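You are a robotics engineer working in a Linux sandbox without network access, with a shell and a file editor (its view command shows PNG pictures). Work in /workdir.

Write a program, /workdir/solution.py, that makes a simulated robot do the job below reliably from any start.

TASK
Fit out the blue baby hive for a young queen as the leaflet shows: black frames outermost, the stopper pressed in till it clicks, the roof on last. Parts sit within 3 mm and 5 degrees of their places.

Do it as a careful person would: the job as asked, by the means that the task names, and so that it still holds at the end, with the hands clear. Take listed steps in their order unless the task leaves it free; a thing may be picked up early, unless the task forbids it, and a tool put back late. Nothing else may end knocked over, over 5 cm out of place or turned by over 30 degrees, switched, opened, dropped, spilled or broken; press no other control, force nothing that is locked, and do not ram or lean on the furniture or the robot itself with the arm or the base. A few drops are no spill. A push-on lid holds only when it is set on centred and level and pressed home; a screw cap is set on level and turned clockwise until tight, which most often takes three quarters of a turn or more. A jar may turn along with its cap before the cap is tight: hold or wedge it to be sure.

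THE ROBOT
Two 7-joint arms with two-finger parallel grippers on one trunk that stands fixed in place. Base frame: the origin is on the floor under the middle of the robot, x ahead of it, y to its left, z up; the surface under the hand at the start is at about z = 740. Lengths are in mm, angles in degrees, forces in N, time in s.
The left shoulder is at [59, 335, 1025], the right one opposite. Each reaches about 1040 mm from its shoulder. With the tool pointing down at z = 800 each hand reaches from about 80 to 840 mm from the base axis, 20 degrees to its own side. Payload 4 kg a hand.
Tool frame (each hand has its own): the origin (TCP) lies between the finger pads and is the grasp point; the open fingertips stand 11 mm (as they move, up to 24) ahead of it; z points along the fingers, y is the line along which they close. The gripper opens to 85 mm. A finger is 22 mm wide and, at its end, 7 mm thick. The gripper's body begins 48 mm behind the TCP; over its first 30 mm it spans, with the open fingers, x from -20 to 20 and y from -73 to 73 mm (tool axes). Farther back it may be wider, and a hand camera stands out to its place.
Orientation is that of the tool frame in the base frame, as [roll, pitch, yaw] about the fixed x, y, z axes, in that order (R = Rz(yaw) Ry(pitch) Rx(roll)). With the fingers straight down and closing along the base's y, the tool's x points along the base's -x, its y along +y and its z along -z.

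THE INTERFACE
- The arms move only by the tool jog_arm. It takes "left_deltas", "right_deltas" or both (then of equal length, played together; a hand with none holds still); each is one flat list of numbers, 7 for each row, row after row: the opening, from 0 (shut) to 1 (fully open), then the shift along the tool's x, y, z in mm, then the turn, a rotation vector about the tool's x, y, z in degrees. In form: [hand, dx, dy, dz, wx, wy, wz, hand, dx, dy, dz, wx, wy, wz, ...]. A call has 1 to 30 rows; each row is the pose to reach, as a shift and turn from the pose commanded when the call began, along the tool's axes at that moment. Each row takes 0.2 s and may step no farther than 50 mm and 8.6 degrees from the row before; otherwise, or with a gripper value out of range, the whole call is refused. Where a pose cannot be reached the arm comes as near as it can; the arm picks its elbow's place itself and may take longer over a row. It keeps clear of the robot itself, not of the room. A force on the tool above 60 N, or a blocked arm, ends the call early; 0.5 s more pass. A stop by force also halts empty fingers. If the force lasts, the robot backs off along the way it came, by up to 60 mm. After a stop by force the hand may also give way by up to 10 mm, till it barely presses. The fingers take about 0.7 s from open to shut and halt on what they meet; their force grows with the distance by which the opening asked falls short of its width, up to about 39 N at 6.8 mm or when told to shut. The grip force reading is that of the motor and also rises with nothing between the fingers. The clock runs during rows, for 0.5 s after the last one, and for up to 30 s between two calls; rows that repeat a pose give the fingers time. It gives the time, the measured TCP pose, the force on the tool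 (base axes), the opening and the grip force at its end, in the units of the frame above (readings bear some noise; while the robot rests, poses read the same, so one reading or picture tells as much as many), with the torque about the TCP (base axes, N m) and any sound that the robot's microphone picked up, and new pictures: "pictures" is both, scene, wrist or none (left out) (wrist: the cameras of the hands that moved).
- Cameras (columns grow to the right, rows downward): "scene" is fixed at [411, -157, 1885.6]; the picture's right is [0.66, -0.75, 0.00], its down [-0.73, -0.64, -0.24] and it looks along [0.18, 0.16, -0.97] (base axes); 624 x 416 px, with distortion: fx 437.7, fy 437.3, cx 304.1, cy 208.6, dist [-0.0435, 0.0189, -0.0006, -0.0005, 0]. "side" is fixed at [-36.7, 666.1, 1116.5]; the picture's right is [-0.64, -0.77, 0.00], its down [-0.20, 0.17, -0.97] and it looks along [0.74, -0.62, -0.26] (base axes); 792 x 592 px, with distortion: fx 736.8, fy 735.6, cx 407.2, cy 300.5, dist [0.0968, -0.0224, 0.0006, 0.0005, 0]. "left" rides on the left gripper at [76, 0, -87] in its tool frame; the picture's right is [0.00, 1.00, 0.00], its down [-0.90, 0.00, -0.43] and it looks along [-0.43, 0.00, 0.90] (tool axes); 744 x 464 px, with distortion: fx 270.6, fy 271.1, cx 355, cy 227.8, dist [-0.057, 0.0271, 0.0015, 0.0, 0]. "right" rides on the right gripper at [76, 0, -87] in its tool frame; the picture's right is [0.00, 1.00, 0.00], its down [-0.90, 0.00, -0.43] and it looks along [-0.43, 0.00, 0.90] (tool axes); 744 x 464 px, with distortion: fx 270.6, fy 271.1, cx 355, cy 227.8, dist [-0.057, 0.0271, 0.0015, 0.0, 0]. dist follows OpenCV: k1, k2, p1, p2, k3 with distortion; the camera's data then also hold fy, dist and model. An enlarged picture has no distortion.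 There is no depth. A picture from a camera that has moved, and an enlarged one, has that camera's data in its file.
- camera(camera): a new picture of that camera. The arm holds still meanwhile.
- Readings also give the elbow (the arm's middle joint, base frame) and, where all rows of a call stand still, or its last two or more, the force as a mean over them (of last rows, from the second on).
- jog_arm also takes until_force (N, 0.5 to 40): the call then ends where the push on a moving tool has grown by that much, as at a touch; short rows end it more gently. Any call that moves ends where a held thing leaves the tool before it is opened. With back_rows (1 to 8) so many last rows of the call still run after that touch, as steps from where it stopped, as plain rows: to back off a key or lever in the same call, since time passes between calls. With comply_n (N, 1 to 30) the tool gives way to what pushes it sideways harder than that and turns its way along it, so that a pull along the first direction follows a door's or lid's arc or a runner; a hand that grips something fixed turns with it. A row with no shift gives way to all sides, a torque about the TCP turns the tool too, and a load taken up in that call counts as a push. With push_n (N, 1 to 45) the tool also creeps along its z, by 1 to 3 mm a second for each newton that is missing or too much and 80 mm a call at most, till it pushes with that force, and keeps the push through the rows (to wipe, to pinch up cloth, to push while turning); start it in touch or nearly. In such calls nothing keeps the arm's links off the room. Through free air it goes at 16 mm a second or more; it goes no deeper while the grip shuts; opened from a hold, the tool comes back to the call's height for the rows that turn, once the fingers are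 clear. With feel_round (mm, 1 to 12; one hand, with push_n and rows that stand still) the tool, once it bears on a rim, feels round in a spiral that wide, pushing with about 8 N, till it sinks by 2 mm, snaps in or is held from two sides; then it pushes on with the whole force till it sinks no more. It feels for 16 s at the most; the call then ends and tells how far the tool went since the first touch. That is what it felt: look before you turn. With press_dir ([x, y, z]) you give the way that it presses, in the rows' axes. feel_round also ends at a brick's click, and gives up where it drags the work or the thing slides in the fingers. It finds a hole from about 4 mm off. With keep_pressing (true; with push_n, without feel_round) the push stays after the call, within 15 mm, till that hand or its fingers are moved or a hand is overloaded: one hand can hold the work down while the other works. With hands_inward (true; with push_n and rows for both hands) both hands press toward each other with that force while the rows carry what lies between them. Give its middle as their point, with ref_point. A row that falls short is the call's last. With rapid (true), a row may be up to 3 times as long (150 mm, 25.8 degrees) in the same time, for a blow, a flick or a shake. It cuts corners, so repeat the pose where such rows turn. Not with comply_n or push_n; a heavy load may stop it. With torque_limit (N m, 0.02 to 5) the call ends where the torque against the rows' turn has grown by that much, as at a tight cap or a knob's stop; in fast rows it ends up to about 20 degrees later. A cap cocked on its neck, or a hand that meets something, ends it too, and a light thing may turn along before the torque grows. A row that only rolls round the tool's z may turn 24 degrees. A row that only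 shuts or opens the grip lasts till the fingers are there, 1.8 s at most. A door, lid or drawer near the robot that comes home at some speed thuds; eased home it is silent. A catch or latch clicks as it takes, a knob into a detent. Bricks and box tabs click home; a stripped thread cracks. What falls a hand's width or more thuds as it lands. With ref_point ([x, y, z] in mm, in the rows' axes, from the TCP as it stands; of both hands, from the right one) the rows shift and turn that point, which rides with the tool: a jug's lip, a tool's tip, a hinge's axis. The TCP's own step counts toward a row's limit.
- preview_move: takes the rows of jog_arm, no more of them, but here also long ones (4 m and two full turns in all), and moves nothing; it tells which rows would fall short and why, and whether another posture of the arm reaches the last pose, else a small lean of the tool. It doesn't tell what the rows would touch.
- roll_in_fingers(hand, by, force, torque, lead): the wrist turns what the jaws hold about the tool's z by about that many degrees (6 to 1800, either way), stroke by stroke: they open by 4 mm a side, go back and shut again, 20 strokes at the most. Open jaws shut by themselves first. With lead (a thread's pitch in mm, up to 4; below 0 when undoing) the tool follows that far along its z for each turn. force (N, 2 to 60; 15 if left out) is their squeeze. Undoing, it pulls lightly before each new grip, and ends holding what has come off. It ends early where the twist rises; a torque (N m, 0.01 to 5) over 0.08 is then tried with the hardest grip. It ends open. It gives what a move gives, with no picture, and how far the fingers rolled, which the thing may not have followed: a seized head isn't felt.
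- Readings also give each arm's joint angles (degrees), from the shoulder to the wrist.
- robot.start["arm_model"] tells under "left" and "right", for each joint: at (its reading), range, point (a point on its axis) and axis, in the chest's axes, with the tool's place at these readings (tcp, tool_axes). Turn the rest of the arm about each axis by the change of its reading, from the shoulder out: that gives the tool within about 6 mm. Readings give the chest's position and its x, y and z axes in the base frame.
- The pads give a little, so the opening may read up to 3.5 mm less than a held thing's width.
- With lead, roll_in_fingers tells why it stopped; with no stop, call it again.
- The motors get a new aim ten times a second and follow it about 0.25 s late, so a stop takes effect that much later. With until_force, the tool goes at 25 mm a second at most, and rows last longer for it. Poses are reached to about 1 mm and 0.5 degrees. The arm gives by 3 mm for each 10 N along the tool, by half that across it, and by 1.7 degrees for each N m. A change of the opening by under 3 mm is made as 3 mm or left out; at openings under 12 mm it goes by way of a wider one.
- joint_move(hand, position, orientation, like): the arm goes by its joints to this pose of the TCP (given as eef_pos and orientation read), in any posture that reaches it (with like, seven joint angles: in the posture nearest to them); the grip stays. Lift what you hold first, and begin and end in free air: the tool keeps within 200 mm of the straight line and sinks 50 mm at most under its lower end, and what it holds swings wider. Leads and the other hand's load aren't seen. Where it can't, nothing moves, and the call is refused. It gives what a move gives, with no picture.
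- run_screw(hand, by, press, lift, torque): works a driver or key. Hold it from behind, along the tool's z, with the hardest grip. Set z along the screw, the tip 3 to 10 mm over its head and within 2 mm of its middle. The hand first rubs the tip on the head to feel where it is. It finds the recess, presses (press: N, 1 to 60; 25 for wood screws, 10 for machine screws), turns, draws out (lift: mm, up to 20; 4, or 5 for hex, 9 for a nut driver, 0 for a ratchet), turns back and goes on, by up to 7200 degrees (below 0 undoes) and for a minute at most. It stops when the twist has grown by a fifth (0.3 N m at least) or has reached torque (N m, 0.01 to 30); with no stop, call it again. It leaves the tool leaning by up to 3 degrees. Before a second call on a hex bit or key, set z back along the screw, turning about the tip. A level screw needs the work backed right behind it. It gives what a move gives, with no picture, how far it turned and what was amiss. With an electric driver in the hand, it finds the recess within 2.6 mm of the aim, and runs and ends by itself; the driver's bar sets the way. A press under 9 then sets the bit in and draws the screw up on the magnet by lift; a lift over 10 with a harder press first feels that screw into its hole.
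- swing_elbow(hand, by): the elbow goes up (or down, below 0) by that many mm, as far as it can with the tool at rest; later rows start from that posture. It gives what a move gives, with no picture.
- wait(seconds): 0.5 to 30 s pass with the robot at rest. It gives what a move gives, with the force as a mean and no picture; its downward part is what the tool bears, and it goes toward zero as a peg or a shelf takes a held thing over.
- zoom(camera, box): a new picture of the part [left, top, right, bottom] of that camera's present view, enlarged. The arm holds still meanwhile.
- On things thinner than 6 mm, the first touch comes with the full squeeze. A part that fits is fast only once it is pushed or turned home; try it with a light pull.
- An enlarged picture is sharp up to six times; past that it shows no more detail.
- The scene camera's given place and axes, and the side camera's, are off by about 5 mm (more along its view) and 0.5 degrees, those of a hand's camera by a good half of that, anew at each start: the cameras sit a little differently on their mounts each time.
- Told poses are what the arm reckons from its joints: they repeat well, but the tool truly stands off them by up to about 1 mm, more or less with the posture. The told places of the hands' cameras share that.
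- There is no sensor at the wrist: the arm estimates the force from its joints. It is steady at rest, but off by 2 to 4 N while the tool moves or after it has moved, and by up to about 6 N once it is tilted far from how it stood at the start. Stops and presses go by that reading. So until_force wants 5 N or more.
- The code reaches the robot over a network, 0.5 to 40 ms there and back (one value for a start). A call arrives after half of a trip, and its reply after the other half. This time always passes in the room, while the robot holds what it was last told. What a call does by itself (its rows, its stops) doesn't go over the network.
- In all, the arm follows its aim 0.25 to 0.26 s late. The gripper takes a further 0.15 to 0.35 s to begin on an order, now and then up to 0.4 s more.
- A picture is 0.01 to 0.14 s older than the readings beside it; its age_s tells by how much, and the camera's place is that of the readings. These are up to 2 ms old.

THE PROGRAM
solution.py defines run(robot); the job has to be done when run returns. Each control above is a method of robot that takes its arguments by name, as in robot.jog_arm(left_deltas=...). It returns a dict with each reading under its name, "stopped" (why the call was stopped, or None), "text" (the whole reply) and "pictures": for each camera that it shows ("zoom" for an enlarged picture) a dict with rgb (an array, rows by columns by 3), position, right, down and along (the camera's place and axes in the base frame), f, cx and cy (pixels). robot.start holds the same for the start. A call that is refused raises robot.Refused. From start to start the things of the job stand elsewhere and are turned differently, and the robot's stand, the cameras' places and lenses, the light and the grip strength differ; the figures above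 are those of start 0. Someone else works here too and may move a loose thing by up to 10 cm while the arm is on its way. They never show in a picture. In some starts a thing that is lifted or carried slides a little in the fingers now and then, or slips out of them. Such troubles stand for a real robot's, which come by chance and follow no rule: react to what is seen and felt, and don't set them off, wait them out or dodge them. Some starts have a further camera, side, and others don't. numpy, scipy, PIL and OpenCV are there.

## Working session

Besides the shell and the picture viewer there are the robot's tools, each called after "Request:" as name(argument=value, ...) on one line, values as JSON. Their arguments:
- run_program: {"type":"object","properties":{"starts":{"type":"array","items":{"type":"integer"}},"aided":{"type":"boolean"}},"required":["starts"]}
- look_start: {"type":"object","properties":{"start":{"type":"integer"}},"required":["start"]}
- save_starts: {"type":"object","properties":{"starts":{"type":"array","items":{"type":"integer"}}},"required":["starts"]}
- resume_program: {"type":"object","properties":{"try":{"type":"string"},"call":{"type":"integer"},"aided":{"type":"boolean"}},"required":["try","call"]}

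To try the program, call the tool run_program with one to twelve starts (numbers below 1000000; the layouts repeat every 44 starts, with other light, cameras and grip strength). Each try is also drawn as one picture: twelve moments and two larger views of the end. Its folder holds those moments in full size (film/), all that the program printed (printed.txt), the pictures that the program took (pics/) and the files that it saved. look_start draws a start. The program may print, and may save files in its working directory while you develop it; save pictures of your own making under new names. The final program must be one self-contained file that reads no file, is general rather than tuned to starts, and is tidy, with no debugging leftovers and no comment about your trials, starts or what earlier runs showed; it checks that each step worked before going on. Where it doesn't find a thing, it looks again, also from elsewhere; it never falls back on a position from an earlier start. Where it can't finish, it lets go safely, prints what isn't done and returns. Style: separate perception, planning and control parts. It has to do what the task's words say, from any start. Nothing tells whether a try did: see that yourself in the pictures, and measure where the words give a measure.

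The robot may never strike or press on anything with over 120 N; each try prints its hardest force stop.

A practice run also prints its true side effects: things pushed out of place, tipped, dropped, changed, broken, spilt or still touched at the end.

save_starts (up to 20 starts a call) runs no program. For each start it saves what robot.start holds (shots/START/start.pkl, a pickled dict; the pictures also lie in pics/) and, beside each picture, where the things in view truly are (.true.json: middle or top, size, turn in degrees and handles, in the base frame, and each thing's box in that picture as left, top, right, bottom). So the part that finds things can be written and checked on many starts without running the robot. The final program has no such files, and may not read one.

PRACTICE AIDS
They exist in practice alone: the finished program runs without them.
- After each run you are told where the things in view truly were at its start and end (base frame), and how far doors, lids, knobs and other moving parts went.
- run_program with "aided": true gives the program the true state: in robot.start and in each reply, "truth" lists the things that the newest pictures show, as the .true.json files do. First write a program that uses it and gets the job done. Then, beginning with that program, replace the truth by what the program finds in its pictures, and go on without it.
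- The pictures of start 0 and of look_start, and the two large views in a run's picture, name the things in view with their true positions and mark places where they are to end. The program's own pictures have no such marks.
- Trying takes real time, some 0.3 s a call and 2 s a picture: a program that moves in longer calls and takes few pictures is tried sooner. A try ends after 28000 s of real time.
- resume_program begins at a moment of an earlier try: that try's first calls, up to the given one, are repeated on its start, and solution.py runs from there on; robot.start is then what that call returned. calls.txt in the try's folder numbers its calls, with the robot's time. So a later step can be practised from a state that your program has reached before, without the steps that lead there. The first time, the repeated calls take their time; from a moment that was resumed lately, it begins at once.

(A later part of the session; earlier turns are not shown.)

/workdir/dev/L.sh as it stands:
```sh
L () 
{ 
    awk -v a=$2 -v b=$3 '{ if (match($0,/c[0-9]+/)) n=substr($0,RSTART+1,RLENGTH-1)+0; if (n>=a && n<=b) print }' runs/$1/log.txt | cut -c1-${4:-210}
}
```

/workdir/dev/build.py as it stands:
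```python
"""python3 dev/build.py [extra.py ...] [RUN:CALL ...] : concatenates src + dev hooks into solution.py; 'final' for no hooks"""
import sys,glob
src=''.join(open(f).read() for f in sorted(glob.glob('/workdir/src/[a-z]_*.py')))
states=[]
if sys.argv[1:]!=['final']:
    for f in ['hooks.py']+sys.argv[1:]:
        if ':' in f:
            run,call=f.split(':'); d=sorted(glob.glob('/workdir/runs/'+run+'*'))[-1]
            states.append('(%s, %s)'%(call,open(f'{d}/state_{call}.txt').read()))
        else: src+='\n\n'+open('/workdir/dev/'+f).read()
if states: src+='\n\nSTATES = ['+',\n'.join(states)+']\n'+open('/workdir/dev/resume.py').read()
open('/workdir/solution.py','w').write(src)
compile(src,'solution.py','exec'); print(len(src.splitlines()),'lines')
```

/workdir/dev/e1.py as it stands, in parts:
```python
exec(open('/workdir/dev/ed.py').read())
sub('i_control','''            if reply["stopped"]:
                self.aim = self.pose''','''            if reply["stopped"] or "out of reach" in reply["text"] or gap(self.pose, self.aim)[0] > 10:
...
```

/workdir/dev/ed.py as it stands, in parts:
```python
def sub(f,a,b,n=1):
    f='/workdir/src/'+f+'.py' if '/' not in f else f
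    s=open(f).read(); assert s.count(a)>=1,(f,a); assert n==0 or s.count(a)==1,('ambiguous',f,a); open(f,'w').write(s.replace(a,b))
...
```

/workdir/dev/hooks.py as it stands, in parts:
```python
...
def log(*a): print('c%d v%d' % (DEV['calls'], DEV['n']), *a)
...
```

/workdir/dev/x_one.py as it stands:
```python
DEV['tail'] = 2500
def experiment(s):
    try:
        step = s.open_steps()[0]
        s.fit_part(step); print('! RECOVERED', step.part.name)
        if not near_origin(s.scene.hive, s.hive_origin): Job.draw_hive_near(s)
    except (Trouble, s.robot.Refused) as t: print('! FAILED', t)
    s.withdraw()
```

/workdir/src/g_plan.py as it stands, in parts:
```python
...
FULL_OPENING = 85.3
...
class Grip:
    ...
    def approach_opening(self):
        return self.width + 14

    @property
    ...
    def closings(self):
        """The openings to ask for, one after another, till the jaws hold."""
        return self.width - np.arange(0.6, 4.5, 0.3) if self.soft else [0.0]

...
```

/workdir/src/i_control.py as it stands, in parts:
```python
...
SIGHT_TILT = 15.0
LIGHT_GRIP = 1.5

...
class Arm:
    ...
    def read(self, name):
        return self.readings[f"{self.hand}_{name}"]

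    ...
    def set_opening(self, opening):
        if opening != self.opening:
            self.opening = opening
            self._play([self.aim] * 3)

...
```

```bash
cd /workdir; cat src/e_hunt.py; cat dev/hooks.py dev/resume.py dev/ed.py dev/multi.py; . dev/L.sh; L 026_start7 280 340 230
```

```text
def colour_bins(rgb):
    """The cell of each pixel in a table of two colour ratios and brightness."""
    logs = np.log(np.asarray(rgb, np.float32) + 8)
    values = ((logs[..., 0] - logs[..., 1] + 2.4) / 0.05, (logs[..., 2] - logs[..., 1] + 3.0) / 0.07,
              (logs.max(-1) - 2.0) / 0.35)
    return np.ravel_multi_index([value.astype(int) for value in values], COLOUR_TABLE, mode="clip")


def colour_shares(bins, blur):
    """How often each cell of the colour table is met, smoothed."""
    counts = np.bincount(bins, minlength=np.prod(COLOUR_TABLE)).reshape(COLOUR_TABLE)
    return gaussian_filter(counts / max(len(bins), 1), blur, mode="nearest").ravel()


def joined(first, second):
    return [np.concatenate(pair) for pair in zip(first, second)]


def places_in_cells(points, size):
    """For each point, how many earlier ones lie in its square of a level grid."""
    counts = defaultdict(count_up)
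    return np.array([next(counts[x, y]) for x, y in (points[:, :2] // size).tolist()])


class Backdrop:
    """A view at half its size, with the known thing that each pixel shows and its depth."""

    FAR = 2000.0

    def __init__(self, view, things):
        self.view = view
        image = cv2.pyrDown(view.image)
        self.bins, self.edges = colour_bins(image), np.dstack(edge_directions(image))
        grid = np.stack(np.meshgrid(*(np.arange(1.0, size, 4) for size in view.size)), -1)
        rays = np.dstack([(grid - view.principal) / view.focal, np.ones(grid.shape[:2])])
        far = apply(view.pose, self.FAR * rays.reshape(-1, 3))
        fronts = np.array([np.zeros(len(far))] + [
            thing.shape.front(apply(inv(thing.pose), far), apply(inv(thing.pose), view.eye), -0.5)
            for thing in things + view.grippers])
        self.labels, self.depth = (
            cv2.resize(layer.reshape(grid.shape[:2]).astype(np.float32), image.shape[1::-1],
                       interpolation=cv2.INTER_NEAREST)
            for layer in (fronts.argmax(0), self.FAR * (1 - fronts.max(0))))
        self.depth[[0, -1]] = self.depth[:, [0, -1]] = 0

    def cells(self, local):
        """The pixel of each point (camera axes, along axis 1), and whether it lies in the open."""
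        rows, columns = self.depth.shape
        depth = np.maximum(local[:, 2], 1)
        scale = np.float32(self.view.focal / 2) / depth
        x, y = (np.clip(local[:, axis] * scale + np.float32(self.view.principal[axis] / 2 + 0.5),
                        0, size - 1).astype(np.int32) for axis, size in enumerate((columns, rows)))
        cells = y * columns + x
        return cells, depth < self.depth.ravel()[cells] + 2


class Hunt:
    """The search for a part that may lie in any pose.

    A pose scores by covering pixels that look more like the part than like what is known
    to be there, and by laying its outline along edges. Poses are rotations and middles.
    """

    def __init__(self, views, thing, others, palette):
        self.thing, self.random = thing, np.random.default_rng(3)
        self.backdrops = [Backdrop(view, others) for view in views]
        self._sample(thing.shape, list(palette))
        own = np.array([colour_shares(np.concatenate(bins), (1.0, 1.0, 1.5)) for bins in palette.values()])
        bins = np.concatenate([backdrop.bins.ravel() for backdrop in self.backdrops])
        labels = np.concatenate([backdrop.labels.ravel() for backdrop in self.backdrops])
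        usual = np.zeros(len(bins))
        for label in np.unique(labels):
            region = labels == label
            usual[region] = colour_shares(bins[region], (1.0, 1.0, 1.0))[bins[region]]
        floors = [[-1.0 if colour else -0.25] for colour in palette]
        gains = np.clip(np.log((own[:, bins] + 2e-5) / (usual + 2e-5)) / 2, floors, 1).astype(np.float32)
        self.gains = np.split(gains, len(views), axis=1)

    def _sample(self, shape, colours):
        """Picks points on faces and edges, and weighs them for each direction of view."""
        faces = np.flatnonzero(np.isin(shape.face_colour, colours))[:160]
        edges = np.flatnonzero(~shape.concave | shape.drawn)
        edges = edges[self.random.permutation(len(edges))[:200]]
        self.classes = np.array([colours.index(colour) for colour in shape.face_colour[faces]])
        self.faces, self.edges = ((points - shape.centre).T.astype(np.float32)
                                  for points in (shape.face[faces], shape.edge[edges]))
        self.tangents = shape.tangent[edges].T.astype(np.float32)
        self.directions = unit(self.random.normal(size=(400, 3)))
        self.face_weights, self.edge_weights = [], []
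        for direction in self.directions:
            eye = shape.centre + 400 * direction
            facing = np.maximum(shape.face_normal[faces] @ direction, 0)
            first, second = shape.first[edges] @ direction, shape.second[edges] @ direction
            kind = np.where(first * second < 0, 1.0, 0.4 * shape.sharp[edges] + 0.7 * shape.drawn[edges])
            foreshortening = np.linalg.norm(np.cross(shape.tangent[edges], direction), axis=1)
            self.face_weights.append(facing * ~shape.hides(shape.face[faces], eye))
            self.edge_weights.append(kind * foreshortening * ~shape.hides(shape.edge[edges], eye))
        self.face_weights, self.edge_weights = (
            np.float32(weights / np.sum(weights, 1).mean())
            for weights in (self.face_weights, self.edge_weights))

    def score(self, rotations, middles, blur=None):
        """Scores poses by colour and, given a blur in mm, by edges too."""
        total = np.zeros(len(middles))
        for backdrop, gains in zip(self.backdrops, self.gains):
            back = inv(backdrop.view.pose)
            turns, places = np.float32(back[:3, :3] @ rotations), np.float32(apply(back, middles))
            towards_eye = -np.einsum("mij,mi->mj", turns, unit(places))
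            aspect = (towards_eye @ self.directions.T).argmax(1)
            cells, seen = backdrop.cells(turns @ self.faces + places[:, :, None])
            total += (gains[self.classes, cells] * seen * self.face_weights[aspect]).sum(1)
            if blur is None:
                continue
            pixels = max(0.6, blur * backdrop.view.focal / 2 / np.median(places[:, 2]))
            edges = cv2.GaussianBlur(backdrop.edges, (0, 0), pixels).reshape(-1, 2) * pixels ** 0.5
            local, along = turns @ self.edges + places[:, :, None], turns @ self.tangents
            cells, seen = backdrop.cells(local)
            x, y = (along[:, axis] * local[:, 2] - along[:, 2] * local[:, axis] for axis in (0, 1))
            match = (edges[cells, 0] * (y * y - x * x) - edges[cells, 1] * 2 * x * y) / (x * x + y * y + 1)
            total += 2 * ((match - 0.08) * seen * self.edge_weights[aspect]).sum(1)
        return total / len(self.backdrops)

    def _allowed(self, rotations, middles):
        """Middles moved into the work area and over the table."""
        shape = self.thing.shape
        feet = middles[:, 2] + (rotations[:, 2] @ (shape.corners - shape.centre).T).min(1)
        return np.minimum(middles + np.outer(np.maximum(TABLE_Z - feet, 0), UP), (FARTHEST_X, np.inf, np.inf))

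    def _seeds(self, low, high, count):
        """Random poses round the points of a box that have the part's colours in the views."""
        points = self.random.uniform(low, high, (200000, 3))
        votes = np.where(points[:, 0] < FARTHEST_X - 10, 0.0, -10.0)
        for backdrop, gains in zip(self.backdrops, self.gains):
            cells, seen = backdrop.cells(apply(inv(backdrop.view.pose), points))
            votes += gains.max(0)[cells] * seen
        chances = np.exp(8 * votes / len(self.backdrops))
        points = points[self.random.choice(len(points), count, p=chances / chances.sum())]
        rotations = Rotation.random(count, random_state=self.random).as_matrix()
        level = np.c_[self.random.normal(0, 0.12, (count // 2, 2)), self.random.uniform(0, 7, count // 2)]
        rotations[:count // 2] = Rotation.from_euler("xyz", level).as_matrix()
        rotations[:count // 3] @= RIGHT_TURNS[self.random.integers(len(RIGHT_TURNS), size=count // 3)]
        within = self.faces.T[self.random.integers(self.faces.shape[1], size=count)]
        return rotations, self._allowed(rotations, points - 0.7 * np.einsum("mij,mj->mi", rotations, within))

    def _climb(self, rotations, middles, reaches, brood=24):
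        """Improves each pose on its own by random changes of the given sizes in mm."""
        rows = np.arange(len(middles)) * brood
        for reach in reaches:
            changes = self.random.normal(size=(len(rows) * brood, 6)) * reach
            changes *= self.random.random(changes.shape) < 0.6
            changes[rows] = 0
            turns = Rotation.from_rotvec(changes[:, 3:] * 1.6 / self.thing.shape.radius).as_matrix()
            rotations = np.repeat(rotations, brood, axis=0) @ turns
            middles = self._allowed(rotations, np.repeat(middles, brood, axis=0) + changes[:, :3])
            scores = self.score(rotations, middles, blur=reach / 2)
            best = rows + scores.reshape(-1, brood).argmax(1)
            rotations, middles = rotations[best], middles[best]
        order = np.argsort(-scores[best])
        return rotations[order], middles[order]

    def _distinct(self, rotations, middles, count):
        """The first poses that differ from each other."""
        twins = np.array([twin[:3, :3] for twin in self.thing.twins()])
        kept = []
        for index, (rotation, middle) in enumerate(zip(rotations, middles)):
            alike = np.einsum("kij,tij->kt", rotations[kept], rotation @ twins).max(1) > 2.85
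            near = np.linalg.norm(middles[kept] - middle, axis=1) < 0.2 * self.thing.shape.radius
            if len(kept) < count and not (alike & near).any():
                kept.append(index)
        return rotations[kept], middles[kept]

    def _scattered(self, hints, count=25):
        """Poses round each of the hints."""
        rotations = np.repeat([hint[:3, :3] for hint in hints], count, axis=0)
        middles = np.repeat([apply(hint, self.thing.shape.centre) for hint in hints], count, axis=0)
        changes = self.random.normal(size=(len(middles), 6)) * (18, 18, 6, 5, 5, 10)
        return Rotation.from_rotvec(changes[:, 3:], degrees=True).as_matrix() @ rotations, middles + changes[:, :3]

    def _flipped(self, rotations, middles):
        """Poses turned by right angles in all ways about the middle of the part's surface."""
        offset, flipped = self.faces.mean(1), (rotations[:, None] @ RIGHT_TURNS).reshape(-1, 3, 3)
        return flipped, np.repeat(middles + rotations @ offset, len(RIGHT_TURNS), axis=0) - flipped @ offset

    def _polished(self, rotations, middles, count, rounds=1):
        starts = [np.repeat(each, rounds, axis=0) for each in self._distinct(rotations, middles, 120)]
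        poses = self._climb(*starts, np.geomspace(self.thing.shape.radius / 12, 1, 14))
        return [pose(rotation, middle - rotation @ self.thing.shape.centre)
                for rotation, middle in zip(*self._distinct(*poses, count))]

    def guesses(self, low, high, hints, count=8):
        """The most likely poses of the part within a box or near one of the hints."""
        rotations, middles = self._seeds(low, high, 60000)
        scores = np.concatenate([self.score(rotations[first:first + 5000], middles[first:first + 5000])
                                 for first in range(0, len(middles), 5000)])
        best = np.argsort(-scores)
        best = best[places_in_cells(middles[best], 80) < 40][:2000]
        poses = joined(self._distinct(rotations[best], middles[best], 200), self._scattered(hints))
        coarse = self.thing.shape.radius / 8
        rotations, middles = self._distinct(*self._climb(*poses, np.geomspace(coarse, coarse / 2, 8)), 40)
        return self._polished(*joined((rotations, middles), self._flipped(rotations[:4], middles[:4])), count)

    def look_alikes(self, thing, count=4):
        """The most likely poses that differ from a thing's own by right angles."""
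        return self._polished(*self._flipped(thing.pose[None, :3, :3], thing.middle()[None]), count, 3)

    def rate(self, thing):
        return self.score(thing.pose[None, :3, :3], thing.middle()[None], blur=0.5)[0]
# ---------------- development hooks ----------------
import pickle, time, os, traceback
np.set_printoptions(suppress=True, linewidth=220, precision=2)
DEV = dict(n=0, calls=0, views=[], truth={}, t0=time.process_time())
def P(M): return '[%.1f %.1f %.1f | %.1f %.1f %.1f]' % (*M[:3, 3], *Rotation.from_matrix(M[:3, :3]).as_euler('xyz', degrees=True))
def log(*a): print('c%d v%d' % (DEV['calls'], DEV['n']), *a)
class Spy:
    def __init__(s, r): s.r = r; s.start = r.start; s.Refused = r.Refused
    def __getattr__(s, name):
        f = getattr(s.r, name)
        def g(**kw):
            DEV['calls'] += 1
            r = f(**kw)
            for t in r.get('truth', []) or []: DEV['truth'].setdefault(t['name'], []).append((DEV['calls'], t))
            DEV['last_truth'] = r.get('truth')
            if name not in ('zoom', 'camera', 'preview_move'):
                h = kw.get('hand') or ('left' if 'left_deltas' in kw else 'right')
                extra = {k: v for k, v in r.items() if not k.startswith(('left_', 'right_', 'chest')) and 'joints allow' not in k and k not in ('text', 't', 'pictures', 'stopped', 'truth')}
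                print('   .c%d' % DEV['calls'], name[:5], h[0], 't%.0f' % r['t'], r[h + '_eef_pos'], 'w', r[h + '_gripper_width'], r[h + '_gripper_force'], 'F', r[h + '_ft_force'], 'q', [round(x) for x in r[h + '_joint angles']], {k: v for k, v in kw.items() if k in ('until_force', 'push_n')} or '', r['stopped'] or '', extra or '')
            return r
        return g
_look = Arm.look
def look(s, points=None):
    v = _look(s, points); DEV['n'] += 1; v.n = DEV['n']; v.hand = s.hand
    v.rec = dict(n=v.n, call=DEV['calls'], hand=s.hand, jpg=cv2.imencode('.jpg', v.image.astype(np.uint8), [cv2.IMWRITE_JPEG_QUALITY, 96, cv2.IMWRITE_JPEG_SAMPLING_FACTOR, cv2.IMWRITE_JPEG_SAMPLING_FACTOR_444])[1], told=v.told, pose=v.pose.copy(), f=v.focal, c=v.principal, tools=[(a.pose, a.width) for a in (s, s.partner)], truth=DEV.get('last_truth'), before=snapshot(), after=None)
    DEV['views'].append((v.rec, v)); flush(4); return v
Arm.look = look
def shape_name(sh): return [k for k, x in globals().items() if x is sh and k.isupper()][0]
def snapshot():
    job = DEV.get('job')
    return [(t.name, shape_name(t.shape), t.pose.copy()) for t in job.scene.known()] if job else []
def mark(views):
    for v in views:
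        if hasattr(v, 'rec'): v.rec['after'] = snapshot(); v.rec['pose_after'] = v.pose.copy()
def flush(keep):
    while len(DEV['views']) > keep:
        rec, v = DEV['views'].pop(0)
        with open('views.pkl', 'ab') as f: pickle.dump(rec, f)
def dev_run(robot, main):
    import sys
    out = sys.stdout; sys.stdout = open('log.txt', 'w', buffering=1)
    try: main(Spy(robot))
    except Exception: traceback.print_exc(file=sys.stdout); traceback.print_exc(file=out, limit=-3)
    finally:
        flush(0); log('cpu', time.process_time() - DEV['t0']); sys.stdout.close(); sys.stdout = out
        print(''.join(l for l in open('log.txt') if l.startswith(('!', 'Not done', 'Done')))[-DEV.get('tail', 900):])
def restore(robot):
    start = dict(robot.start)
    if 'left_eef_pos' not in start: start = {**robot.wait(seconds=0.5), **start}
    DEV['calls'], STATE = min(STATES, key=lambda s: sum(np.linalg.norm(np.array(a[1])[:3, 3] - start[h + '_eef_pos']) for a, h in zip(s[1]['arms'], ('left', 'right'))))
    start.update(STATE['start'])
    start['pictures'] = {h: dict(l, rgb=np.zeros((464, 744, 3), np.uint8)) for h, l in STATE['lens'].items()}
    if 'left_eef_pos' not in start:
        start = {**robot.wait(seconds=0.5), **start}
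    robot.start = start
    s = Job(robot); sc = s.scene; allt = [sc.hive, sc.board, *sc.inner_parts, *sc.top_parts]
    for t, p in zip(allt, STATE['poses']): t.pose = None if p is None else np.array(p)
    for p, b, r in STATE['seats']: sc.seats[allt[p]] = allt[b], np.array(r)
    for i, p in STATE['seen']: sc.last_seen[allt[i]] = allt[i].at(np.array(p) if np.ndim(p) == 2 else shift(*p) @ turn('z', -90) @ shift(*-allt[i].shape.centre))
    for k, v in STATE['pal'].items():
        for c, b in v.items(): sc.palettes[globals()[k]][c].append(np.array(b))
    s.done = [s.steps[i] for i in STATE['done']]; s.hive_origin = np.array(STATE['origin'])
    for a, (m, aim, o, cam, *b) in zip((s.left, s.right), STATE['arms']): a.mount, a.aim, a.opening, a.camera, a.bias = np.array(m), np.array(aim), o, np.array(cam), np.array(b[0]) if b else np.eye(4)
    return s
def resumed(robot):
    s = restore(robot); s.survey = lambda: None; s.draw_hive_near = lambda: None
    globals().get('experiment', Job.run)(s)
def run(robot): dev_run(robot, resumed)
def sub(f,a,b,n=1):
    f='/workdir/src/'+f+'.py' if '/' not in f else f
    s=open(f).read(); assert s.count(a)>=1,(f,a); assert n==0 or s.count(a)==1,('ambiguous',f,a); open(f,'w').write(s.replace(a,b))
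def between(f,a,b,new):
    """replaces from the start of a up to (not including) b"""
    f='/workdir/src/'+f+'.py'; s=open(f).read(); i=s.index(a); j=s.index(b,i+1) if b else len(s); open(f,'w').write(s[:i]+new+s[j:])
"""multi.py cols run:n ..."""
exec(open('/workdir/dev/off.py').read())
ims=[]; C={}
for a in sys.argv[2:]:
    run,n=a.split(':'); R=C.setdefault(run,None) or records(run); C[run]=R; n=int(n)
    v=V(R[n],True); th=things(R[n]); ims.append(overlay(v,[] if os.environ.get('RAW') else th,th,gamma=float(os.environ.get('G',.8)),label='%s v%d c%d %s'%(run,n,R[n]['call'],R[n]['hand'])))
sheet(ims,int(sys.argv[1]),sc=float(os.environ.get('SC',1)))
   .c281 jog_a r t594 [554.1, -79.8, 927.9] w 85.3 0.0 F [-0.1, 2.7, -0.1] q [-22, 68, -94, 122, 114, 71, -83]   
   .c282 jog_a r t594 [554.1, -79.9, 927.8] w 85.3 0.0 F [0.0, 2.6, -0.2] q [-22, 68, -94, 122, 114, 71, -83]   
c283 v24 confirm_fallen fondant block True [701.6 25.3 760.3 | -47.3 -89.5 121.7]
   .c284 jog_a r t598 [691.4, -14.8, 891.2] w 85.3 0.0 F [0.2, 1.7, 1.5] q [21, 76, -83, 16, 80, 102, -52]   
   .c285 jog_a r t599 [691.6, -14.8, 891.6] w 85.3 0.1 F [0.3, 1.6, 1.4] q [21, 76, -83, 16, 80, 102, -52]   
   .c286 jog_a r t605 [698.6, -11.5, 773.4] w 85.3 0.0 F [1.1, 1.7, -0.2] q [17, 85, -82, 25, 82, 92, -57] {'until_force': 6.0}  
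   .c287 jog_a r t606 [698.6, -11.5, 773.7] w 71.6 0.8 F [1.3, 1.7, 0.6] q [17, 85, -82, 25, 81, 92, -57]   
   .c288 wait r t607 [698.6, -11.5, 773.7] w 71.6 0.7 F [1.3, 1.7, 0.6] q [17, 85, -82, 25, 81, 92, -57]   
   .c289 wait r t608 [698.6, -11.5, 773.7] w 71.6 0.6 F [1.3, 1.7, 0.7] q [17, 85, -82, 25, 81, 92, -57]   
   .c290 jog_a r t610 [698.6, -11.5, 773.6] w 77.8 0.0 F [1.1, 1.6, 0.1] q [17, 85, -82, 25, 81, 92, -57]   
   .c291 jog_a r t612 [698.6, -11.5, 773.7] w 71.6 0.1 F [1.1, 1.5, 0.3] q [17, 85, -82, 25, 81, 92, -57]   
   .c292 wait r t613 [698.6, -11.5, 773.7] w 71.6 0.7 F [1.1, 1.6, 0.2] q [17, 85, -82, 25, 81, 92, -57]   
   .c293 wait r t614 [698.6, -11.5, 773.7] w 71.6 0.3 F [1.1, 1.6, 0.3] q [17, 85, -82, 25, 81, 92, -57]   
   .c294 jog_a r t615 [698.6, -11.5, 773.7] w 76.7 0.0 F [1.0, 1.6, 0.1] q [17, 85, -82, 25, 81, 92, -57]   
   .c295 jog_a r t617 [698.6, -11.5, 773.8] w 71.3 1.5 F [1.1, 1.7, 0.4] q [17, 85, -82, 25, 81, 92, -57]   
   .c296 wait r t618 [698.6, -11.5, 773.8] w 71.3 1.3 F [1.1, 1.7, 0.3] q [17, 85, -82, 25, 81, 92, -57]   
   .c297 wait r t619 [698.6, -11.5, 773.8] w 71.3 1.5 F [1.2, 1.6, 0.3] q [17, 85, -82, 25, 81, 92, -57]   
   .c298 jog_a r t620 [698.6, -11.5, 773.8] w 77.0 0.1 F [1.1, 1.7, 0.1] q [17, 85, -82, 25, 81, 92, -57]   
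   .c299 jog_a r t622 [698.7, -11.7, 773.9] w 70.9 2.2 F [1.1, 1.7, 0.4] q [17, 85, -82, 25, 81, 92, -57]   
   .c300 wait r t623 [698.7, -11.7, 773.8] w 70.9 2.6 F [1.2, 1.6, 0.4] q [17, 85, -82, 25, 81, 92, -57]   
   .c301 wait r t624 [698.7, -11.7, 773.8] w 70.9 1.9 F [1.2, 1.6, 0.4] q [17, 85, -82, 25, 81, 92, -57]   
   .c302 jog_a r t626 [698.6, -10.9, 798.5] w 70.9 2.3 F [0.8, 2.1, -0.4] q [18, 83, -82, 24, 80, 93, -56]   
   .c303 jog_a r t629 [689.2, -16.3, 904.0] w 70.9 2.3 F [-1.0, 1.5, -0.5] q [21, 75, -80, 15, 77, 102, -52]   
c304 v25 track fondant block True ['0.78/0.96/300'] 
! meet c304 v25 w35.0 ax1
   .c305 jog_a r t631 [657.7, -32.4, 1005.0] w 70.9 2.0 F [-0.8, 0.7, -0.8] q [20, 67, -83, 15, 78, 111, -52]   
   .c306 joint r t638 [606.4, -163.0, 1054.5] w 70.9 2.0 F [-2.0, 5.1, -2.1] q [-42, 68, -57, 80, -41, 68, 41]   
   .c307 jog_a r t640 [605.6, -162.4, 1032.5] w 70.9 2.0 F [-2.0, 4.4, -1.1] q [-41, 70, -56, 80, -41, 67, 43]   
   .c308 jog_a l t641 [499.9, 409.8, 1149.8] w 85.3 0.0 F [-0.2, -1.5, -0.2] q [-99, 30, -117, 106, 44, 52, -28]   
   .c309 joint l t648 [599.8, 262.3, 1080.1] w 85.3 0.1 F [-1.1, -1.2, 2.2] q [-48, 67, -56, 72, 142, -81, -55]   
   .c310 jog_a l t650 [599.9, 262.5, 1080.4] w 85.3 0.1 F [-1.2, -1.2, 2.4] q [-49, 67, -56, 72, 142, -81, -55]   
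   .c311 jog_a r t652 [606.1, -12.6, 1032.3] w 70.9 2.3 F [-1.8, 4.9, -0.5] q [-28, 71, -60, 84, -48, 50, 48]   
   .c313 jog_a l t660 [599.8, 102.2, 1030.0] w 85.3 0.0 F [-1.1, -0.3, 0.8] q [-37, 70, -58, 84, 137, -59, -45] {'until_force': 6.0}  
c314 v27 track fondant block True ['0.91/1.00/338', '0.90/1.00/344'] 
c314 v27 meet True hold moved [-1.28 -0.1   0.2   0.88  2.72  0.11]
   .c315 jog_a l t661 [599.8, 102.4, 1030.1] w 49.3 0.1 F [-1.2, -0.3, 0.8] q [-37, 70, -58, 84, 137, -59, -45]   
   .c316 jog_a l t666 [599.6, 12.1, 1028.9] w 49.3 0.0 F [-1.0, -0.9, -0.7] q [-30, 74, -63, 88, 131, -46, -38] {'until_force': 6.0}  
   .c317 jog_a l t668 [599.2, 12.1, 1029.2] w 35.3 2.9 F [-2.9, -1.4, 0.8] q [-30, 74, -63, 88, 131, -46, -38]   
   .c318 wait r t668 [606.3, -12.4, 1032.3] w 71.3 2.5 F [0.3, 4.8, -0.7] q [-28, 71, -60, 84, -48, 50, 48]   
   .c319 wait r t670 [606.3, -12.4, 1032.2] w 70.9 3.9 F [0.4, 4.8, -0.6] q [-28, 71, -60, 84, -48, 50, 48]   
! FAILED 1.0082063305978899 is not a number from 0 to 1
   .c321 jog_a l t671 [598.8, 12.3, 1060.2] w 35.3 2.7 F [-2.2, -2.1, -1.0] q [-30, 70, -63, 88, 130, -47, -41]  stopped in row 5 (right hand): the held thing left the tool; the commanded pose is now the measured one {'stopped in 
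   .c322 jog_a l t674 [709.8, 37.1, 942.9] w 34.6 0.1 F [-1.4, -2.2, 0.7] q [-20, 84, -53, 57, 137, -64, -46]   {'heard': 'thud'}
   .c323 wait r t675 [606.1, -11.5, 1035.4] w 69.8 0.0 F [-2.2, 5.8, -1.8] q [-28, 71, -60, 84, -48, 50, 48]   
   .c324 wait r t676 [606.0, -11.5, 1035.4] w 69.8 0.0 F [-2.2, 5.8, -1.9] q [-28, 71, -60, 84, -48, 50, 48]   
! c324 the fondant block slipped out of the fingers
The left hand could not be put away: the fondant block slipped out of the fingers
The right hand could not be put away: 1.0082063305978899 is not a number from 0 to 1
c325 v27 cpu 70.910744339
```

```bash
cd /workdir; cat > dev/s1.py <<'EOF'
import glob,re
for f in sorted(glob.glob('runs/018*/log.txt')+glob.glob('runs/025*/log.txt')):
    L=open(f).read().split('======')
    for sec in L:
        if sec.startswith(' fondant'):
            v=[(float(m[1]),float(m[2])) for m in re.finditer(r' l t\d+ \[.*?\] w ([\d.]+) ([\d.]+) F',sec) if float(m[1])<22]
            print(f[5:-8], ' '.join('%.1f/%.1f'%x for x in v[:9]), '| max',max([x[1] for x in v] or [0]), 'min', min([x[1] for x in v[-8:]] or [0]))
EOF
python3 dev/s1.py; grep -il "dent\|spoil" runs/*/*.txt | head; ls runs/026_start7
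```

```text
018_start0 20.8/0.7 20.8/2.6 20.8/2.5 20.8/2.5 20.8/2.6 20.8/2.3 20.3/1.9 20.3/2.1 20.3/2.5 | max 2.6 min 1.9
018_start0 20.8/0.6 20.8/2.7 20.8/2.4 20.8/2.1 20.8/2.5 20.8/2.6 20.8/2.2 20.8/2.5 20.3/2.6 | max 2.7 min 2.1
018_start10 20.8/0.5 20.5/2.3 20.5/2.1 20.5/2.2 20.5/2.4 20.5/2.5 20.5/2.1 20.5/2.4 20.5/2.3 | max 2.5 min 2.1
018_start10 20.8/1.7 20.8/1.7 20.8/1.9 20.8/1.4 20.8/1.2 20.8/1.8 20.8/1.8 20.8/2.1 | max 2.1 min 1.2
018_start11  | max 0 min 0
018_start13 20.7/2.5 20.7/1.8 20.7/2.4 20.7/2.3 20.7/1.6 20.7/1.5 20.7/1.7 20.7/2.0 | max 2.5 min 1.5
018_start13 20.7/2.5 20.7/3.2 20.7/1.4 20.7/2.1 20.7/2.3 20.7/1.9 20.7/1.9 20.7/1.7 | max 3.2 min 1.4
018_start15 20.8/0.8 20.3/2.1 20.3/2.5 20.3/2.4 20.3/1.9 20.3/1.5 20.3/2.4 20.3/2.4 20.3/2.6 | max 2.6 min 1.5
018_start15 20.3/1.9 20.3/1.9 20.3/2.3 20.3/1.5 20.3/1.8 20.3/2.0 20.3/2.0 20.3/1.4 | max 2.3 min 1.4
018_start16 20.9/0.8 20.9/2.9 20.9/2.6 20.9/2.3 20.9/2.7 20.9/2.3 20.9/2.2 20.9/2.4 20.9/2.8 | max 2.9 min 2.2
018_start16 20.9/1.1 20.4/2.8 20.4/2.8 20.4/2.9 20.4/2.2 20.4/2.4 20.4/2.1 20.4/2.9 20.4/2.5 | max 2.9 min 2.1
018_start2 20.8/1.6 20.8/2.0 20.8/2.1 20.8/1.7 20.8/1.8 20.8/1.0 20.8/1.9 20.8/2.0 | max 2.1 min 1.0
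018_start2 20.8/1.9 20.8/1.1 20.8/2.1 20.8/1.7 20.8/1.6 20.8/1.6 20.8/2.2 20.8/2.0 20.8/1.3 | max 2.2 min 1.1
018_start5 20.4/2.0 20.4/2.6 20.4/2.1 20.4/1.9 20.4/2.1 20.4/1.7 20.4/1.9 20.4/2.5 | max 2.6 min 1.7
018_start5 20.7/1.3 20.4/3.1 20.4/3.2 20.4/2.9 20.4/2.9 20.4/2.7 20.4/2.8 20.4/3.0 20.4/3.7 | max 3.7 min 2.7
018_start6 20.8/1.6 20.4/2.8 20.4/2.4 20.4/3.0 20.4/2.6 20.4/3.0 20.4/2.6 20.4/2.5 20.4/3.1 | max 3.1 min 2.4
018_start6 20.8/0.1 20.4/1.8 20.4/2.0 20.4/2.2 20.4/2.4 20.4/2.1 20.4/2.4 20.4/2.3 20.4/2.4 | max 2.4 min 1.8
018_start7 20.9/1.5 20.5/3.0 20.5/2.6 20.5/3.0 20.5/2.9 20.5/3.3 20.5/2.9 20.5/2.9 20.5/2.7 | max 3.3 min 2.6
018_start7 20.9/1.2 20.5/2.9 20.5/3.3 20.5/2.6 20.5/2.4 20.5/2.9 20.5/3.0 20.5/3.0 20.5/2.7 | max 3.3 min 2.4
018_start8 20.9/2.1 20.9/1.8 20.9/1.9 20.9/2.0 20.9/2.2 20.9/2.0 20.9/1.8 20.9/2.1 | max 2.2 min 1.8
018_start8 20.9/1.9 20.9/2.0 20.9/2.0 20.9/1.6 20.9/1.9 20.9/1.5 20.9/1.6 20.9/1.7 | max 2.0 min 1.5
018_start9 20.8/1.3 20.8/2.9 20.8/2.4 20.8/3.1 20.8/2.5 20.8/2.5 20.8/2.5 20.8/3.0 20.8/2.8 | max 3.1 min 2.4
018_start9 20.8/2.4 20.8/2.6 20.8/2.2 20.8/2.3 20.8/2.4 20.8/2.5 20.8/2.2 20.8/2.4 | max 2.6 min 2.2
025_start1 20.8/1.0 20.8/1.8 20.8/1.9 20.8/1.5 20.8/2.0 20.8/1.7 20.8/1.9 20.8/2.0 20.8/1.8 | max 2.2 min 1.5
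025_start1 20.8/0.8 20.8/1.9 20.8/1.5 20.8/1.9 20.8/2.1 20.8/1.9 20.8/2.0 20.8/1.5 20.8/1.8 | max 2.1 min 1.5
025_start3 20.8/0.5 20.4/2.4 20.4/2.4 20.8/0.2 20.4/2.5 20.4/3.1 20.4/2.6 20.4/3.2 20.4/2.4 | max 3.3 min 2.4
025_start3 20.8/0.9 20.4/2.5 20.4/2.7 20.8/1.6 20.8/1.8 20.8/1.8 20.8/2.0 20.8/1.6 20.8/1.7 | max 2.7 min 1.6
025_start4 20.8/1.0 20.8/2.7 20.8/2.4 20.8/1.5 20.3/2.7 20.3/3.1 20.3/2.4 20.3/3.0 20.3/2.6 | max 3.1 min 2.4
025_start4 20.8/0.7 20.8/1.7 20.8/2.4 20.8/1.2 20.8/2.0 20.8/2.5 20.8/2.4 20.8/2.4 20.8/2.4 | max 2.7 min 2.0
025_start7 20.9/0.4 20.9/2.7 20.5/2.7 20.5/2.3 20.5/2.4 20.5/2.5 20.5/2.6 20.5/2.3 20.5/2.7 | max 2.7 min 2.3
025_start7 20.9/0.4 20.5/2.9 20.5/2.2 10.1/42.0 10.1/41.5 0.0/29.7 0.0/29.7 0.0/29.9 0.0/31.4 | max 42.0 min 30.8
025_start8 20.9/1.7 20.9/1.5 20.9/1.5 20.9/2.1 20.9/1.6 20.9/1.9 20.9/1.5 20.9/1.4 | max 2.1 min 1.4
025_start8 20.9/1.5 20.9/1.6 20.9/2.4 20.9/1.8 20.9/2.1 20.9/1.5 20.9/1.9 20.9/2.4 20.9/2.0 | max 2.4 min 1.5
025_start9 20.8/0.5 20.8/2.2 20.8/1.8 20.8/2.2 20.8/2.4 20.8/2.7 20.8/2.5 20.8/2.3 20.8/2.6 | max 2.7 min 1.8
025_start9 20.8/2.7 20.8/2.9 20.8/2.0 20.8/1.7 20.8/1.7 20.8/2.5 20.8/2.0 20.8/1.9 20.8/2.5 | max 2.9 min 1.7
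calls.txt
film
film.png
hunts.pkl
log.txt
pics
plans.pkl
printed.txt
solution.py
state_194.txt
state_200.txt
state_243.txt
views.pkl
```

```bash
cd /workdir; python3 - <<'EOF'
import sys; sys.path.insert(0,'dev')
from ed import *
sub('i_control','LIGHT_GRIP = 1.5','LIGHT_GRIP = 2.5')
sub('i_control','''        if opening != self.opening:
            self.opening = opening
''','''        opening = min(opening, FULL_OPENING)
        if opening != self.opening:
            self.opening = opening
''')
sub('g_plan','return self.width + 14\n','return min(self.width + 14, FULL_OPENING)\n')
sub('g_plan','np.arange(0.6, 4.5, 0.3)','np.arange(0.9, 4.5, 0.3)')
EOF
python3 dev/build.py trace.py x_one.py 025_start7:194 025_start4:80 025_start9:609 025_start9:931 025_start4:853
```

```text
2830 lines
```

Request:
resume_program(try="025_start7", call=194, aided=true)

```text
start 7: the program ran to its end; ended at 781 s after 183 calls; force stops 0; side effects: none; picture: runs/028_start7/film.png
truly, at the start (base frame, mm): baby hive middle [721.0, -19.0, 797.0], turned -66.0 degrees; queen excluder middle [590.0, 351.0, 796.0], turned -91.0 degrees; feeder middle [591.0, 419.0, 796.0], turned -91.0 degrees; fondant block middle [628.0, 197.0, 784.0], turned -91.0 degrees; entrance slide middle [622.0, 279.0, 774.0], turned -91.0 degrees; fondant block middle [558.0, 197.0, 784.0], turned -91.0 degrees; vent slide middle [552.0, 280.0, 774.0], turned -91.0 degrees; foundation frame middle [748.0, 355.0, 800.0], turned -91.0 degrees; comb frame middle [748.0, 405.0, 800.0], turned -91.0 degrees; comb frame middle [746.0, 255.0, 800.0], turned -91.0 degrees; comb frame middle [746.0, 205.0, 800.0], turned -91.0 degrees; foundation frame middle [747.0, 305.0,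 800.0], turned -91.0 degrees; inner cover middle [607.0, -333.0, 759.0], turned -93.0 degrees; hive roof middle [763.0, -365.0, 777.0], turned -93.0 degrees; feed hole stopper middle [600.0, -484.0, 757.0], turned -93.0 degrees; roof board middle [693.0, -362.0, 744.0], turned -93.0 degrees
truly, at the end (base frame, mm): baby hive middle [690.0, -39.0, 797.0], turned -82.0 degrees; queen excluder middle [713.0, -111.0, 798.0], turned -82.0 degrees; feeder middle [716.0, -135.0, 798.0], turned -82.0 degrees; fondant block middle [695.0, -139.0, 790.0], turned 98.0 degrees; entrance slide middle [622.0, 279.0, 774.0], turned -91.0 degrees; fondant block middle [739.0, -132.0, 790.0], turned -82.0 degrees; vent slide middle [552.0, 280.0, 774.0], turned -91.0 degrees; foundation frame middle [748.0, 355.0, 800.0], turned -91.0 degrees; comb frame middle [748.0, 405.0, 800.0], turned -91.0 degrees; comb frame middle [746.0, 255.0, 800.0], turned -91.0 degrees; comb frame middle [746.0, 205.0, 800.0], turned -91.0 degrees; foundation frame middle [747.0, 305.0, 800.0], turned -91.0 degrees; inner cover middle [607.0, -333.0, 759.0], turned -93.0 degrees; hive roof middle [763.0, -365.0, 777.0], turned -93.0 degrees; feed hole stopper middle [600.0, -484.0, 757.0], turned -93.0 degrees; comb board middle [669.0, 306.0, 787.0], turned -91.0 degrees
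! located c231 v10 fondant block [685. -67. 761.] lean 90 err 1.0 tilt 90
! plan None
! drag c237 77 ('L', '[694.5 -52.9 796.8 | 180.0 -10.0 0.0]', array([ 8., 60.,  0.])) 10s
! room 910 [-90.   0.] 19s
! located c269 v20 fondant block [691.  -8. 761.] lean 90 err 0.9 tilt 90
! plan R any w72.0 ax2 cost 7.7 skew0 open85
! meet c299 v25 w35.0 ax1
! meet c323 v28 w21.0 ax0
! RECOVERED fondant block
```

Request:
resume_program(try="025_start9", call=609, aided=true)

```text
start 9: the program ran to its end; ended at 1469 s after 115 calls; force stops 0; side effects: none; picture: runs/029_start9/film.png
truly, at the start (base frame, mm): baby hive middle [734.0, -25.0, 797.0], turned -107.0 degrees; queen excluder middle [609.0, 330.0, 796.0], turned -92.0 degrees; feeder middle [612.0, 398.0, 796.0], turned -92.0 degrees; fondant block middle [643.0, 175.0, 784.0], turned -92.0 degrees; entrance slide middle [639.0, 257.0, 774.0], turned -92.0 degrees; fondant block middle [573.0, 178.0, 784.0], turned -92.0 degrees; vent slide middle [569.0, 260.0, 774.0], turned -92.0 degrees; foundation frame middle [767.0, 330.0, 800.0], turned -92.0 degrees; comb frame middle [769.0, 380.0, 800.0], turned -92.0 degrees; comb frame middle [763.0, 230.0, 800.0], turned -92.0 degrees; comb frame middle [761.0, 180.0, 800.0], turned -92.0 degrees; foundation frame middle [765.0, 280.0, 800.0], turned -92.0 degrees; inner cover middle [587.0, -322.0, 759.0], turned -91.0 degrees; hive roof middle [745.0, -350.0, 777.0], turned -91.0 degrees; feed hole stopper middle [584.0, -473.0, 757.0], turned -91.0 degrees
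truly, at the end (base frame, mm): baby hive middle [702.0, -20.0, 797.0], turned -94.0 degrees; queen excluder middle [707.0, -95.0, 798.0], turned -95.0 degrees; feeder middle [705.0, -120.0, 798.0], turned -94.0 degrees; fondant block middle [682.0, -118.0, 790.0], turned -95.0 degrees; entrance slide middle [641.0, 299.0, 774.0], turned -92.0 degrees; fondant block middle [727.0, -122.0, 790.0], turned -91.0 degrees; vent slide middle [569.0, 260.0, 774.0], turned -92.0 degrees; foundation frame middle [722.0, 74.0, 804.0], turned -95.0 degrees; comb frame middle [719.0, 38.0, 804.0], turned 86.0 degrees; comb frame middle [715.0, 2.0, 804.0], turned 86.0 degrees; comb frame middle [762.0, 181.0, 800.0], turned -92.0 degrees; foundation frame middle [765.0, 280.0, 800.0], turned -92.0 degrees; inner cover middle [587.0, -322.0, 759.0], turned -91.0 degrees; hive roof middle [745.0, -350.0, 777.0], turned -91.0 degrees; feed hole stopper middle [584.0, -473.0, 757.0], turned -91.0 degrees; roof board middle [675.0, -349.0, 744.0], turned -91.0 degrees
! located c644 v10 comb frame [728. 118. 782.] lean 0 err 1.5 tilt 0
! plan R any w10.6 ax2 cost 23.0 skew0 open25
! meet c669 v15 w18.0 ax0
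! RECOVERED comb frame
```

Request:
resume_program(try="025_start9", call=931, aided=true)

```text
start 9: the program ran to its end; ended at 3177 s after 585 calls; force stops 0; side effects: none; picture: runs/030_start9/film.png
truly, at the start (base frame, mm): baby hive middle [734.0, -25.0, 797.0], turned -107.0 degrees; queen excluder middle [609.0, 330.0, 796.0], turned -92.0 degrees; feeder middle [612.0, 398.0, 796.0], turned -92.0 degrees; fondant block middle [643.0, 175.0, 784.0], turned -92.0 degrees; entrance slide middle [639.0, 257.0, 774.0], turned -92.0 degrees; fondant block middle [573.0, 178.0, 784.0], turned -92.0 degrees; vent slide middle [569.0, 260.0, 774.0], turned -92.0 degrees; foundation frame middle [767.0, 330.0, 800.0], turned -92.0 degrees; comb frame middle [769.0, 380.0, 800.0], turned -92.0 degrees; comb frame middle [763.0, 230.0, 800.0], turned -92.0 degrees; comb frame middle [761.0, 180.0, 800.0], turned -92.0 degrees; foundation frame middle [765.0, 280.0, 800.0], turned -92.0 degrees; inner cover middle [587.0, -322.0, 759.0], turned -91.0 degrees; hive roof middle [745.0, -350.0, 777.0], turned -91.0 degrees; feed hole stopper middle [584.0, -473.0, 757.0], turned -91.0 degrees
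truly, at the end (base frame, mm): baby hive middle [638.0, -7.0, 797.0], turned -90.0 degrees; queen excluder middle [650.0, -82.0, 798.0], turned -90.0 degrees; feeder middle [651.0, -108.0, 798.0], turned -90.0 degrees; fondant block middle [629.0, -108.0, 790.0], turned -90.0 degrees; entrance slide middle [641.0, 298.0, 774.0], turned -92.0 degrees; fondant block middle [674.0, -108.0, 790.0], turned -86.0 degrees; vent slide middle [569.0, 260.0, 774.0], turned -92.0 degrees; foundation frame middle [648.0, 88.0, 804.0], turned -90.0 degrees; comb frame middle [650.0, 51.0, 804.0], turned 91.0 degrees; comb frame middle [743.0, 126.0, 782.0], turned -95.0 degrees; comb frame middle [772.0, 197.0, 792.0], turned 3.0 degrees; foundation frame middle [765.0, 280.0, 800.0], turned -92.0 degrees; inner cover middle [587.0, -322.0, 759.0], turned -91.0 degrees; hive roof middle [745.0, -350.0, 777.0], turned -91.0 degrees; feed hole stopper middle [584.0, -473.0, 757.0], turned -91.0 degrees; roof board middle [675.0, -349.0, 744.0], turned -91.0 degrees
! located c118 v10 queen excluder [705. -92. 798.] lean 0 err 4.1 tilt 0
! take_up failed c128
! located c156 v20 queen excluder [710. -94. 796.] lean 0 err 4.0 tilt 0
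! take_up failed c168
! located c196 v30 queen excluder [704. -91. 799.] lean 0 err 4.9 tilt 0
! drag c202 inf None 1s
! room 2 [-30.   0.] 1s
! located c243 v43 queen excluder [693. -87. 796.] lean 2 err 5.1 tilt 0
! take_up failed c255
! located c283 v53 queen excluder [686. -87. 799.] lean 1 err 4.3 tilt 0
! take_up failed c305
! located c333 v66 queen excluder [686. -87. 799.] lean 0 err 4.6 tilt 0
! drag c339 inf None 1s
! room 2 [-30.   0.] 1s
! located c426 v91 queen excluder [667. -83. 799.] lean 1 err 4.9 tilt 0
! take_up failed c448
! located c474 v104 queen excluder [668. -83. 799.] lean 0 err 5.0 tilt 0
! take_up failed c496
! located c522 v117 queen excluder [668. -82. 799.] lean 0 err 5.1 tilt 0
! drag c528 inf None 1s
! room 2 [-30.   0.] 1s
! located c615 v142 queen excluder [647. -79. 799.] lean 1 err 4.7 tilt 0
! take_up failed c637
! located c663 v155 queen excluder [647. -79. 799.] lean 1 err 4.2 tilt 0
! c663 the queen excluder could not be picked up
! FAILED the queen excluder could not be picked up
```

Request:
resume_program(try="025_start4", call=853, aided=true)

```text
start 4: the program ran to its end; ended at 2526 s after 398 calls; force stops 0; side effects: none; picture: runs/031_start4/film.png
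truly, at the start (base frame, mm): baby hive middle [710.0, -11.0, 797.0], turned -86.0 degrees; queen excluder middle [599.0, 325.0, 796.0], turned -88.0 degrees; feeder middle [597.0, 393.0, 796.0], turned -88.0 degrees; fondant block middle [643.0, 173.0, 784.0], turned -88.0 degrees; entrance slide middle [634.0, 254.0, 774.0], turned -88.0 degrees; fondant block middle [573.0, 171.0, 784.0], turned -88.0 degrees; vent slide middle [564.0, 252.0, 774.0], turned -88.0 degrees; foundation frame middle [757.0, 336.0, 800.0], turned -88.0 degrees; comb frame middle [755.0, 386.0, 800.0], turned -88.0 degrees; comb frame middle [759.0, 236.0, 800.0], turned -88.0 degrees; comb frame middle [761.0, 186.0, 800.0], turned -88.0 degrees; foundation frame middle [758.0, 286.0, 800.0], turned -88.0 degrees; inner cover middle [597.0, -342.0, 759.0], turned -88.0 degrees; hive roof middle [756.0, -362.0, 777.0], turned -88.0 degrees; feed hole stopper middle [602.0, -493.0, 757.0], turned -88.0 degrees
truly, at the end (base frame, mm): baby hive middle [612.0, -97.0, 797.0], turned -79.0 degrees; queen excluder middle [529.0, 70.0, 742.0], turned 49.0 degrees; feeder middle [599.0, 390.0, 796.0], turned -90.0 degrees; fondant block middle [643.0, 175.0, 784.0], turned -73.0 degrees; entrance slide middle [634.0, 252.0, 774.0], turned -89.0 degrees; fondant block middle [649.0, -152.0, 760.0], turned -40.0 degrees; vent slide middle [564.0, 251.0, 774.0], turned -89.0 degrees; foundation frame middle [605.0, -3.0, 804.0], turned -79.0 degrees; comb frame middle [625.0, -108.0, 804.0], turned -78.0 degrees; comb frame middle [759.0, 216.0, 849.0], turned -87.0 degrees; comb frame middle [760.0, 181.0, 800.0], turned -89.0 degrees; foundation frame middle [758.0, 283.0, 800.0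], turned -89.0 degrees; inner cover middle [597.0, -352.0, 759.0], turned -88.0 degrees; hive roof middle [756.0, -370.0, 777.0], turned -87.0 degrees; feed hole stopper middle [603.0, -502.0, 757.0], turned -88.0 degrees; roof board middle [686.0, -373.0, 744.0], turned -87.0 degrees
! c941 the hive is not where it was
! hive again c942 right
! located c986 v14 comb frame [758. 212. 804.] lean 0 err 5.1 tilt 0
! c1183 the comb frame does not go into its place
! located c1220 v117 comb frame [760. 207. 855.] lean 46 err 7.4 tilt 46
! plan L own w18.0 ax0 cost 2.0 skew5 open40
! c1251 the comb frame is not where it was in the fingers
! located c1286 v133 comb frame [759. 379. 804.] lean 0 err 5.7 tilt 0
! RECOVERED comb frame
```

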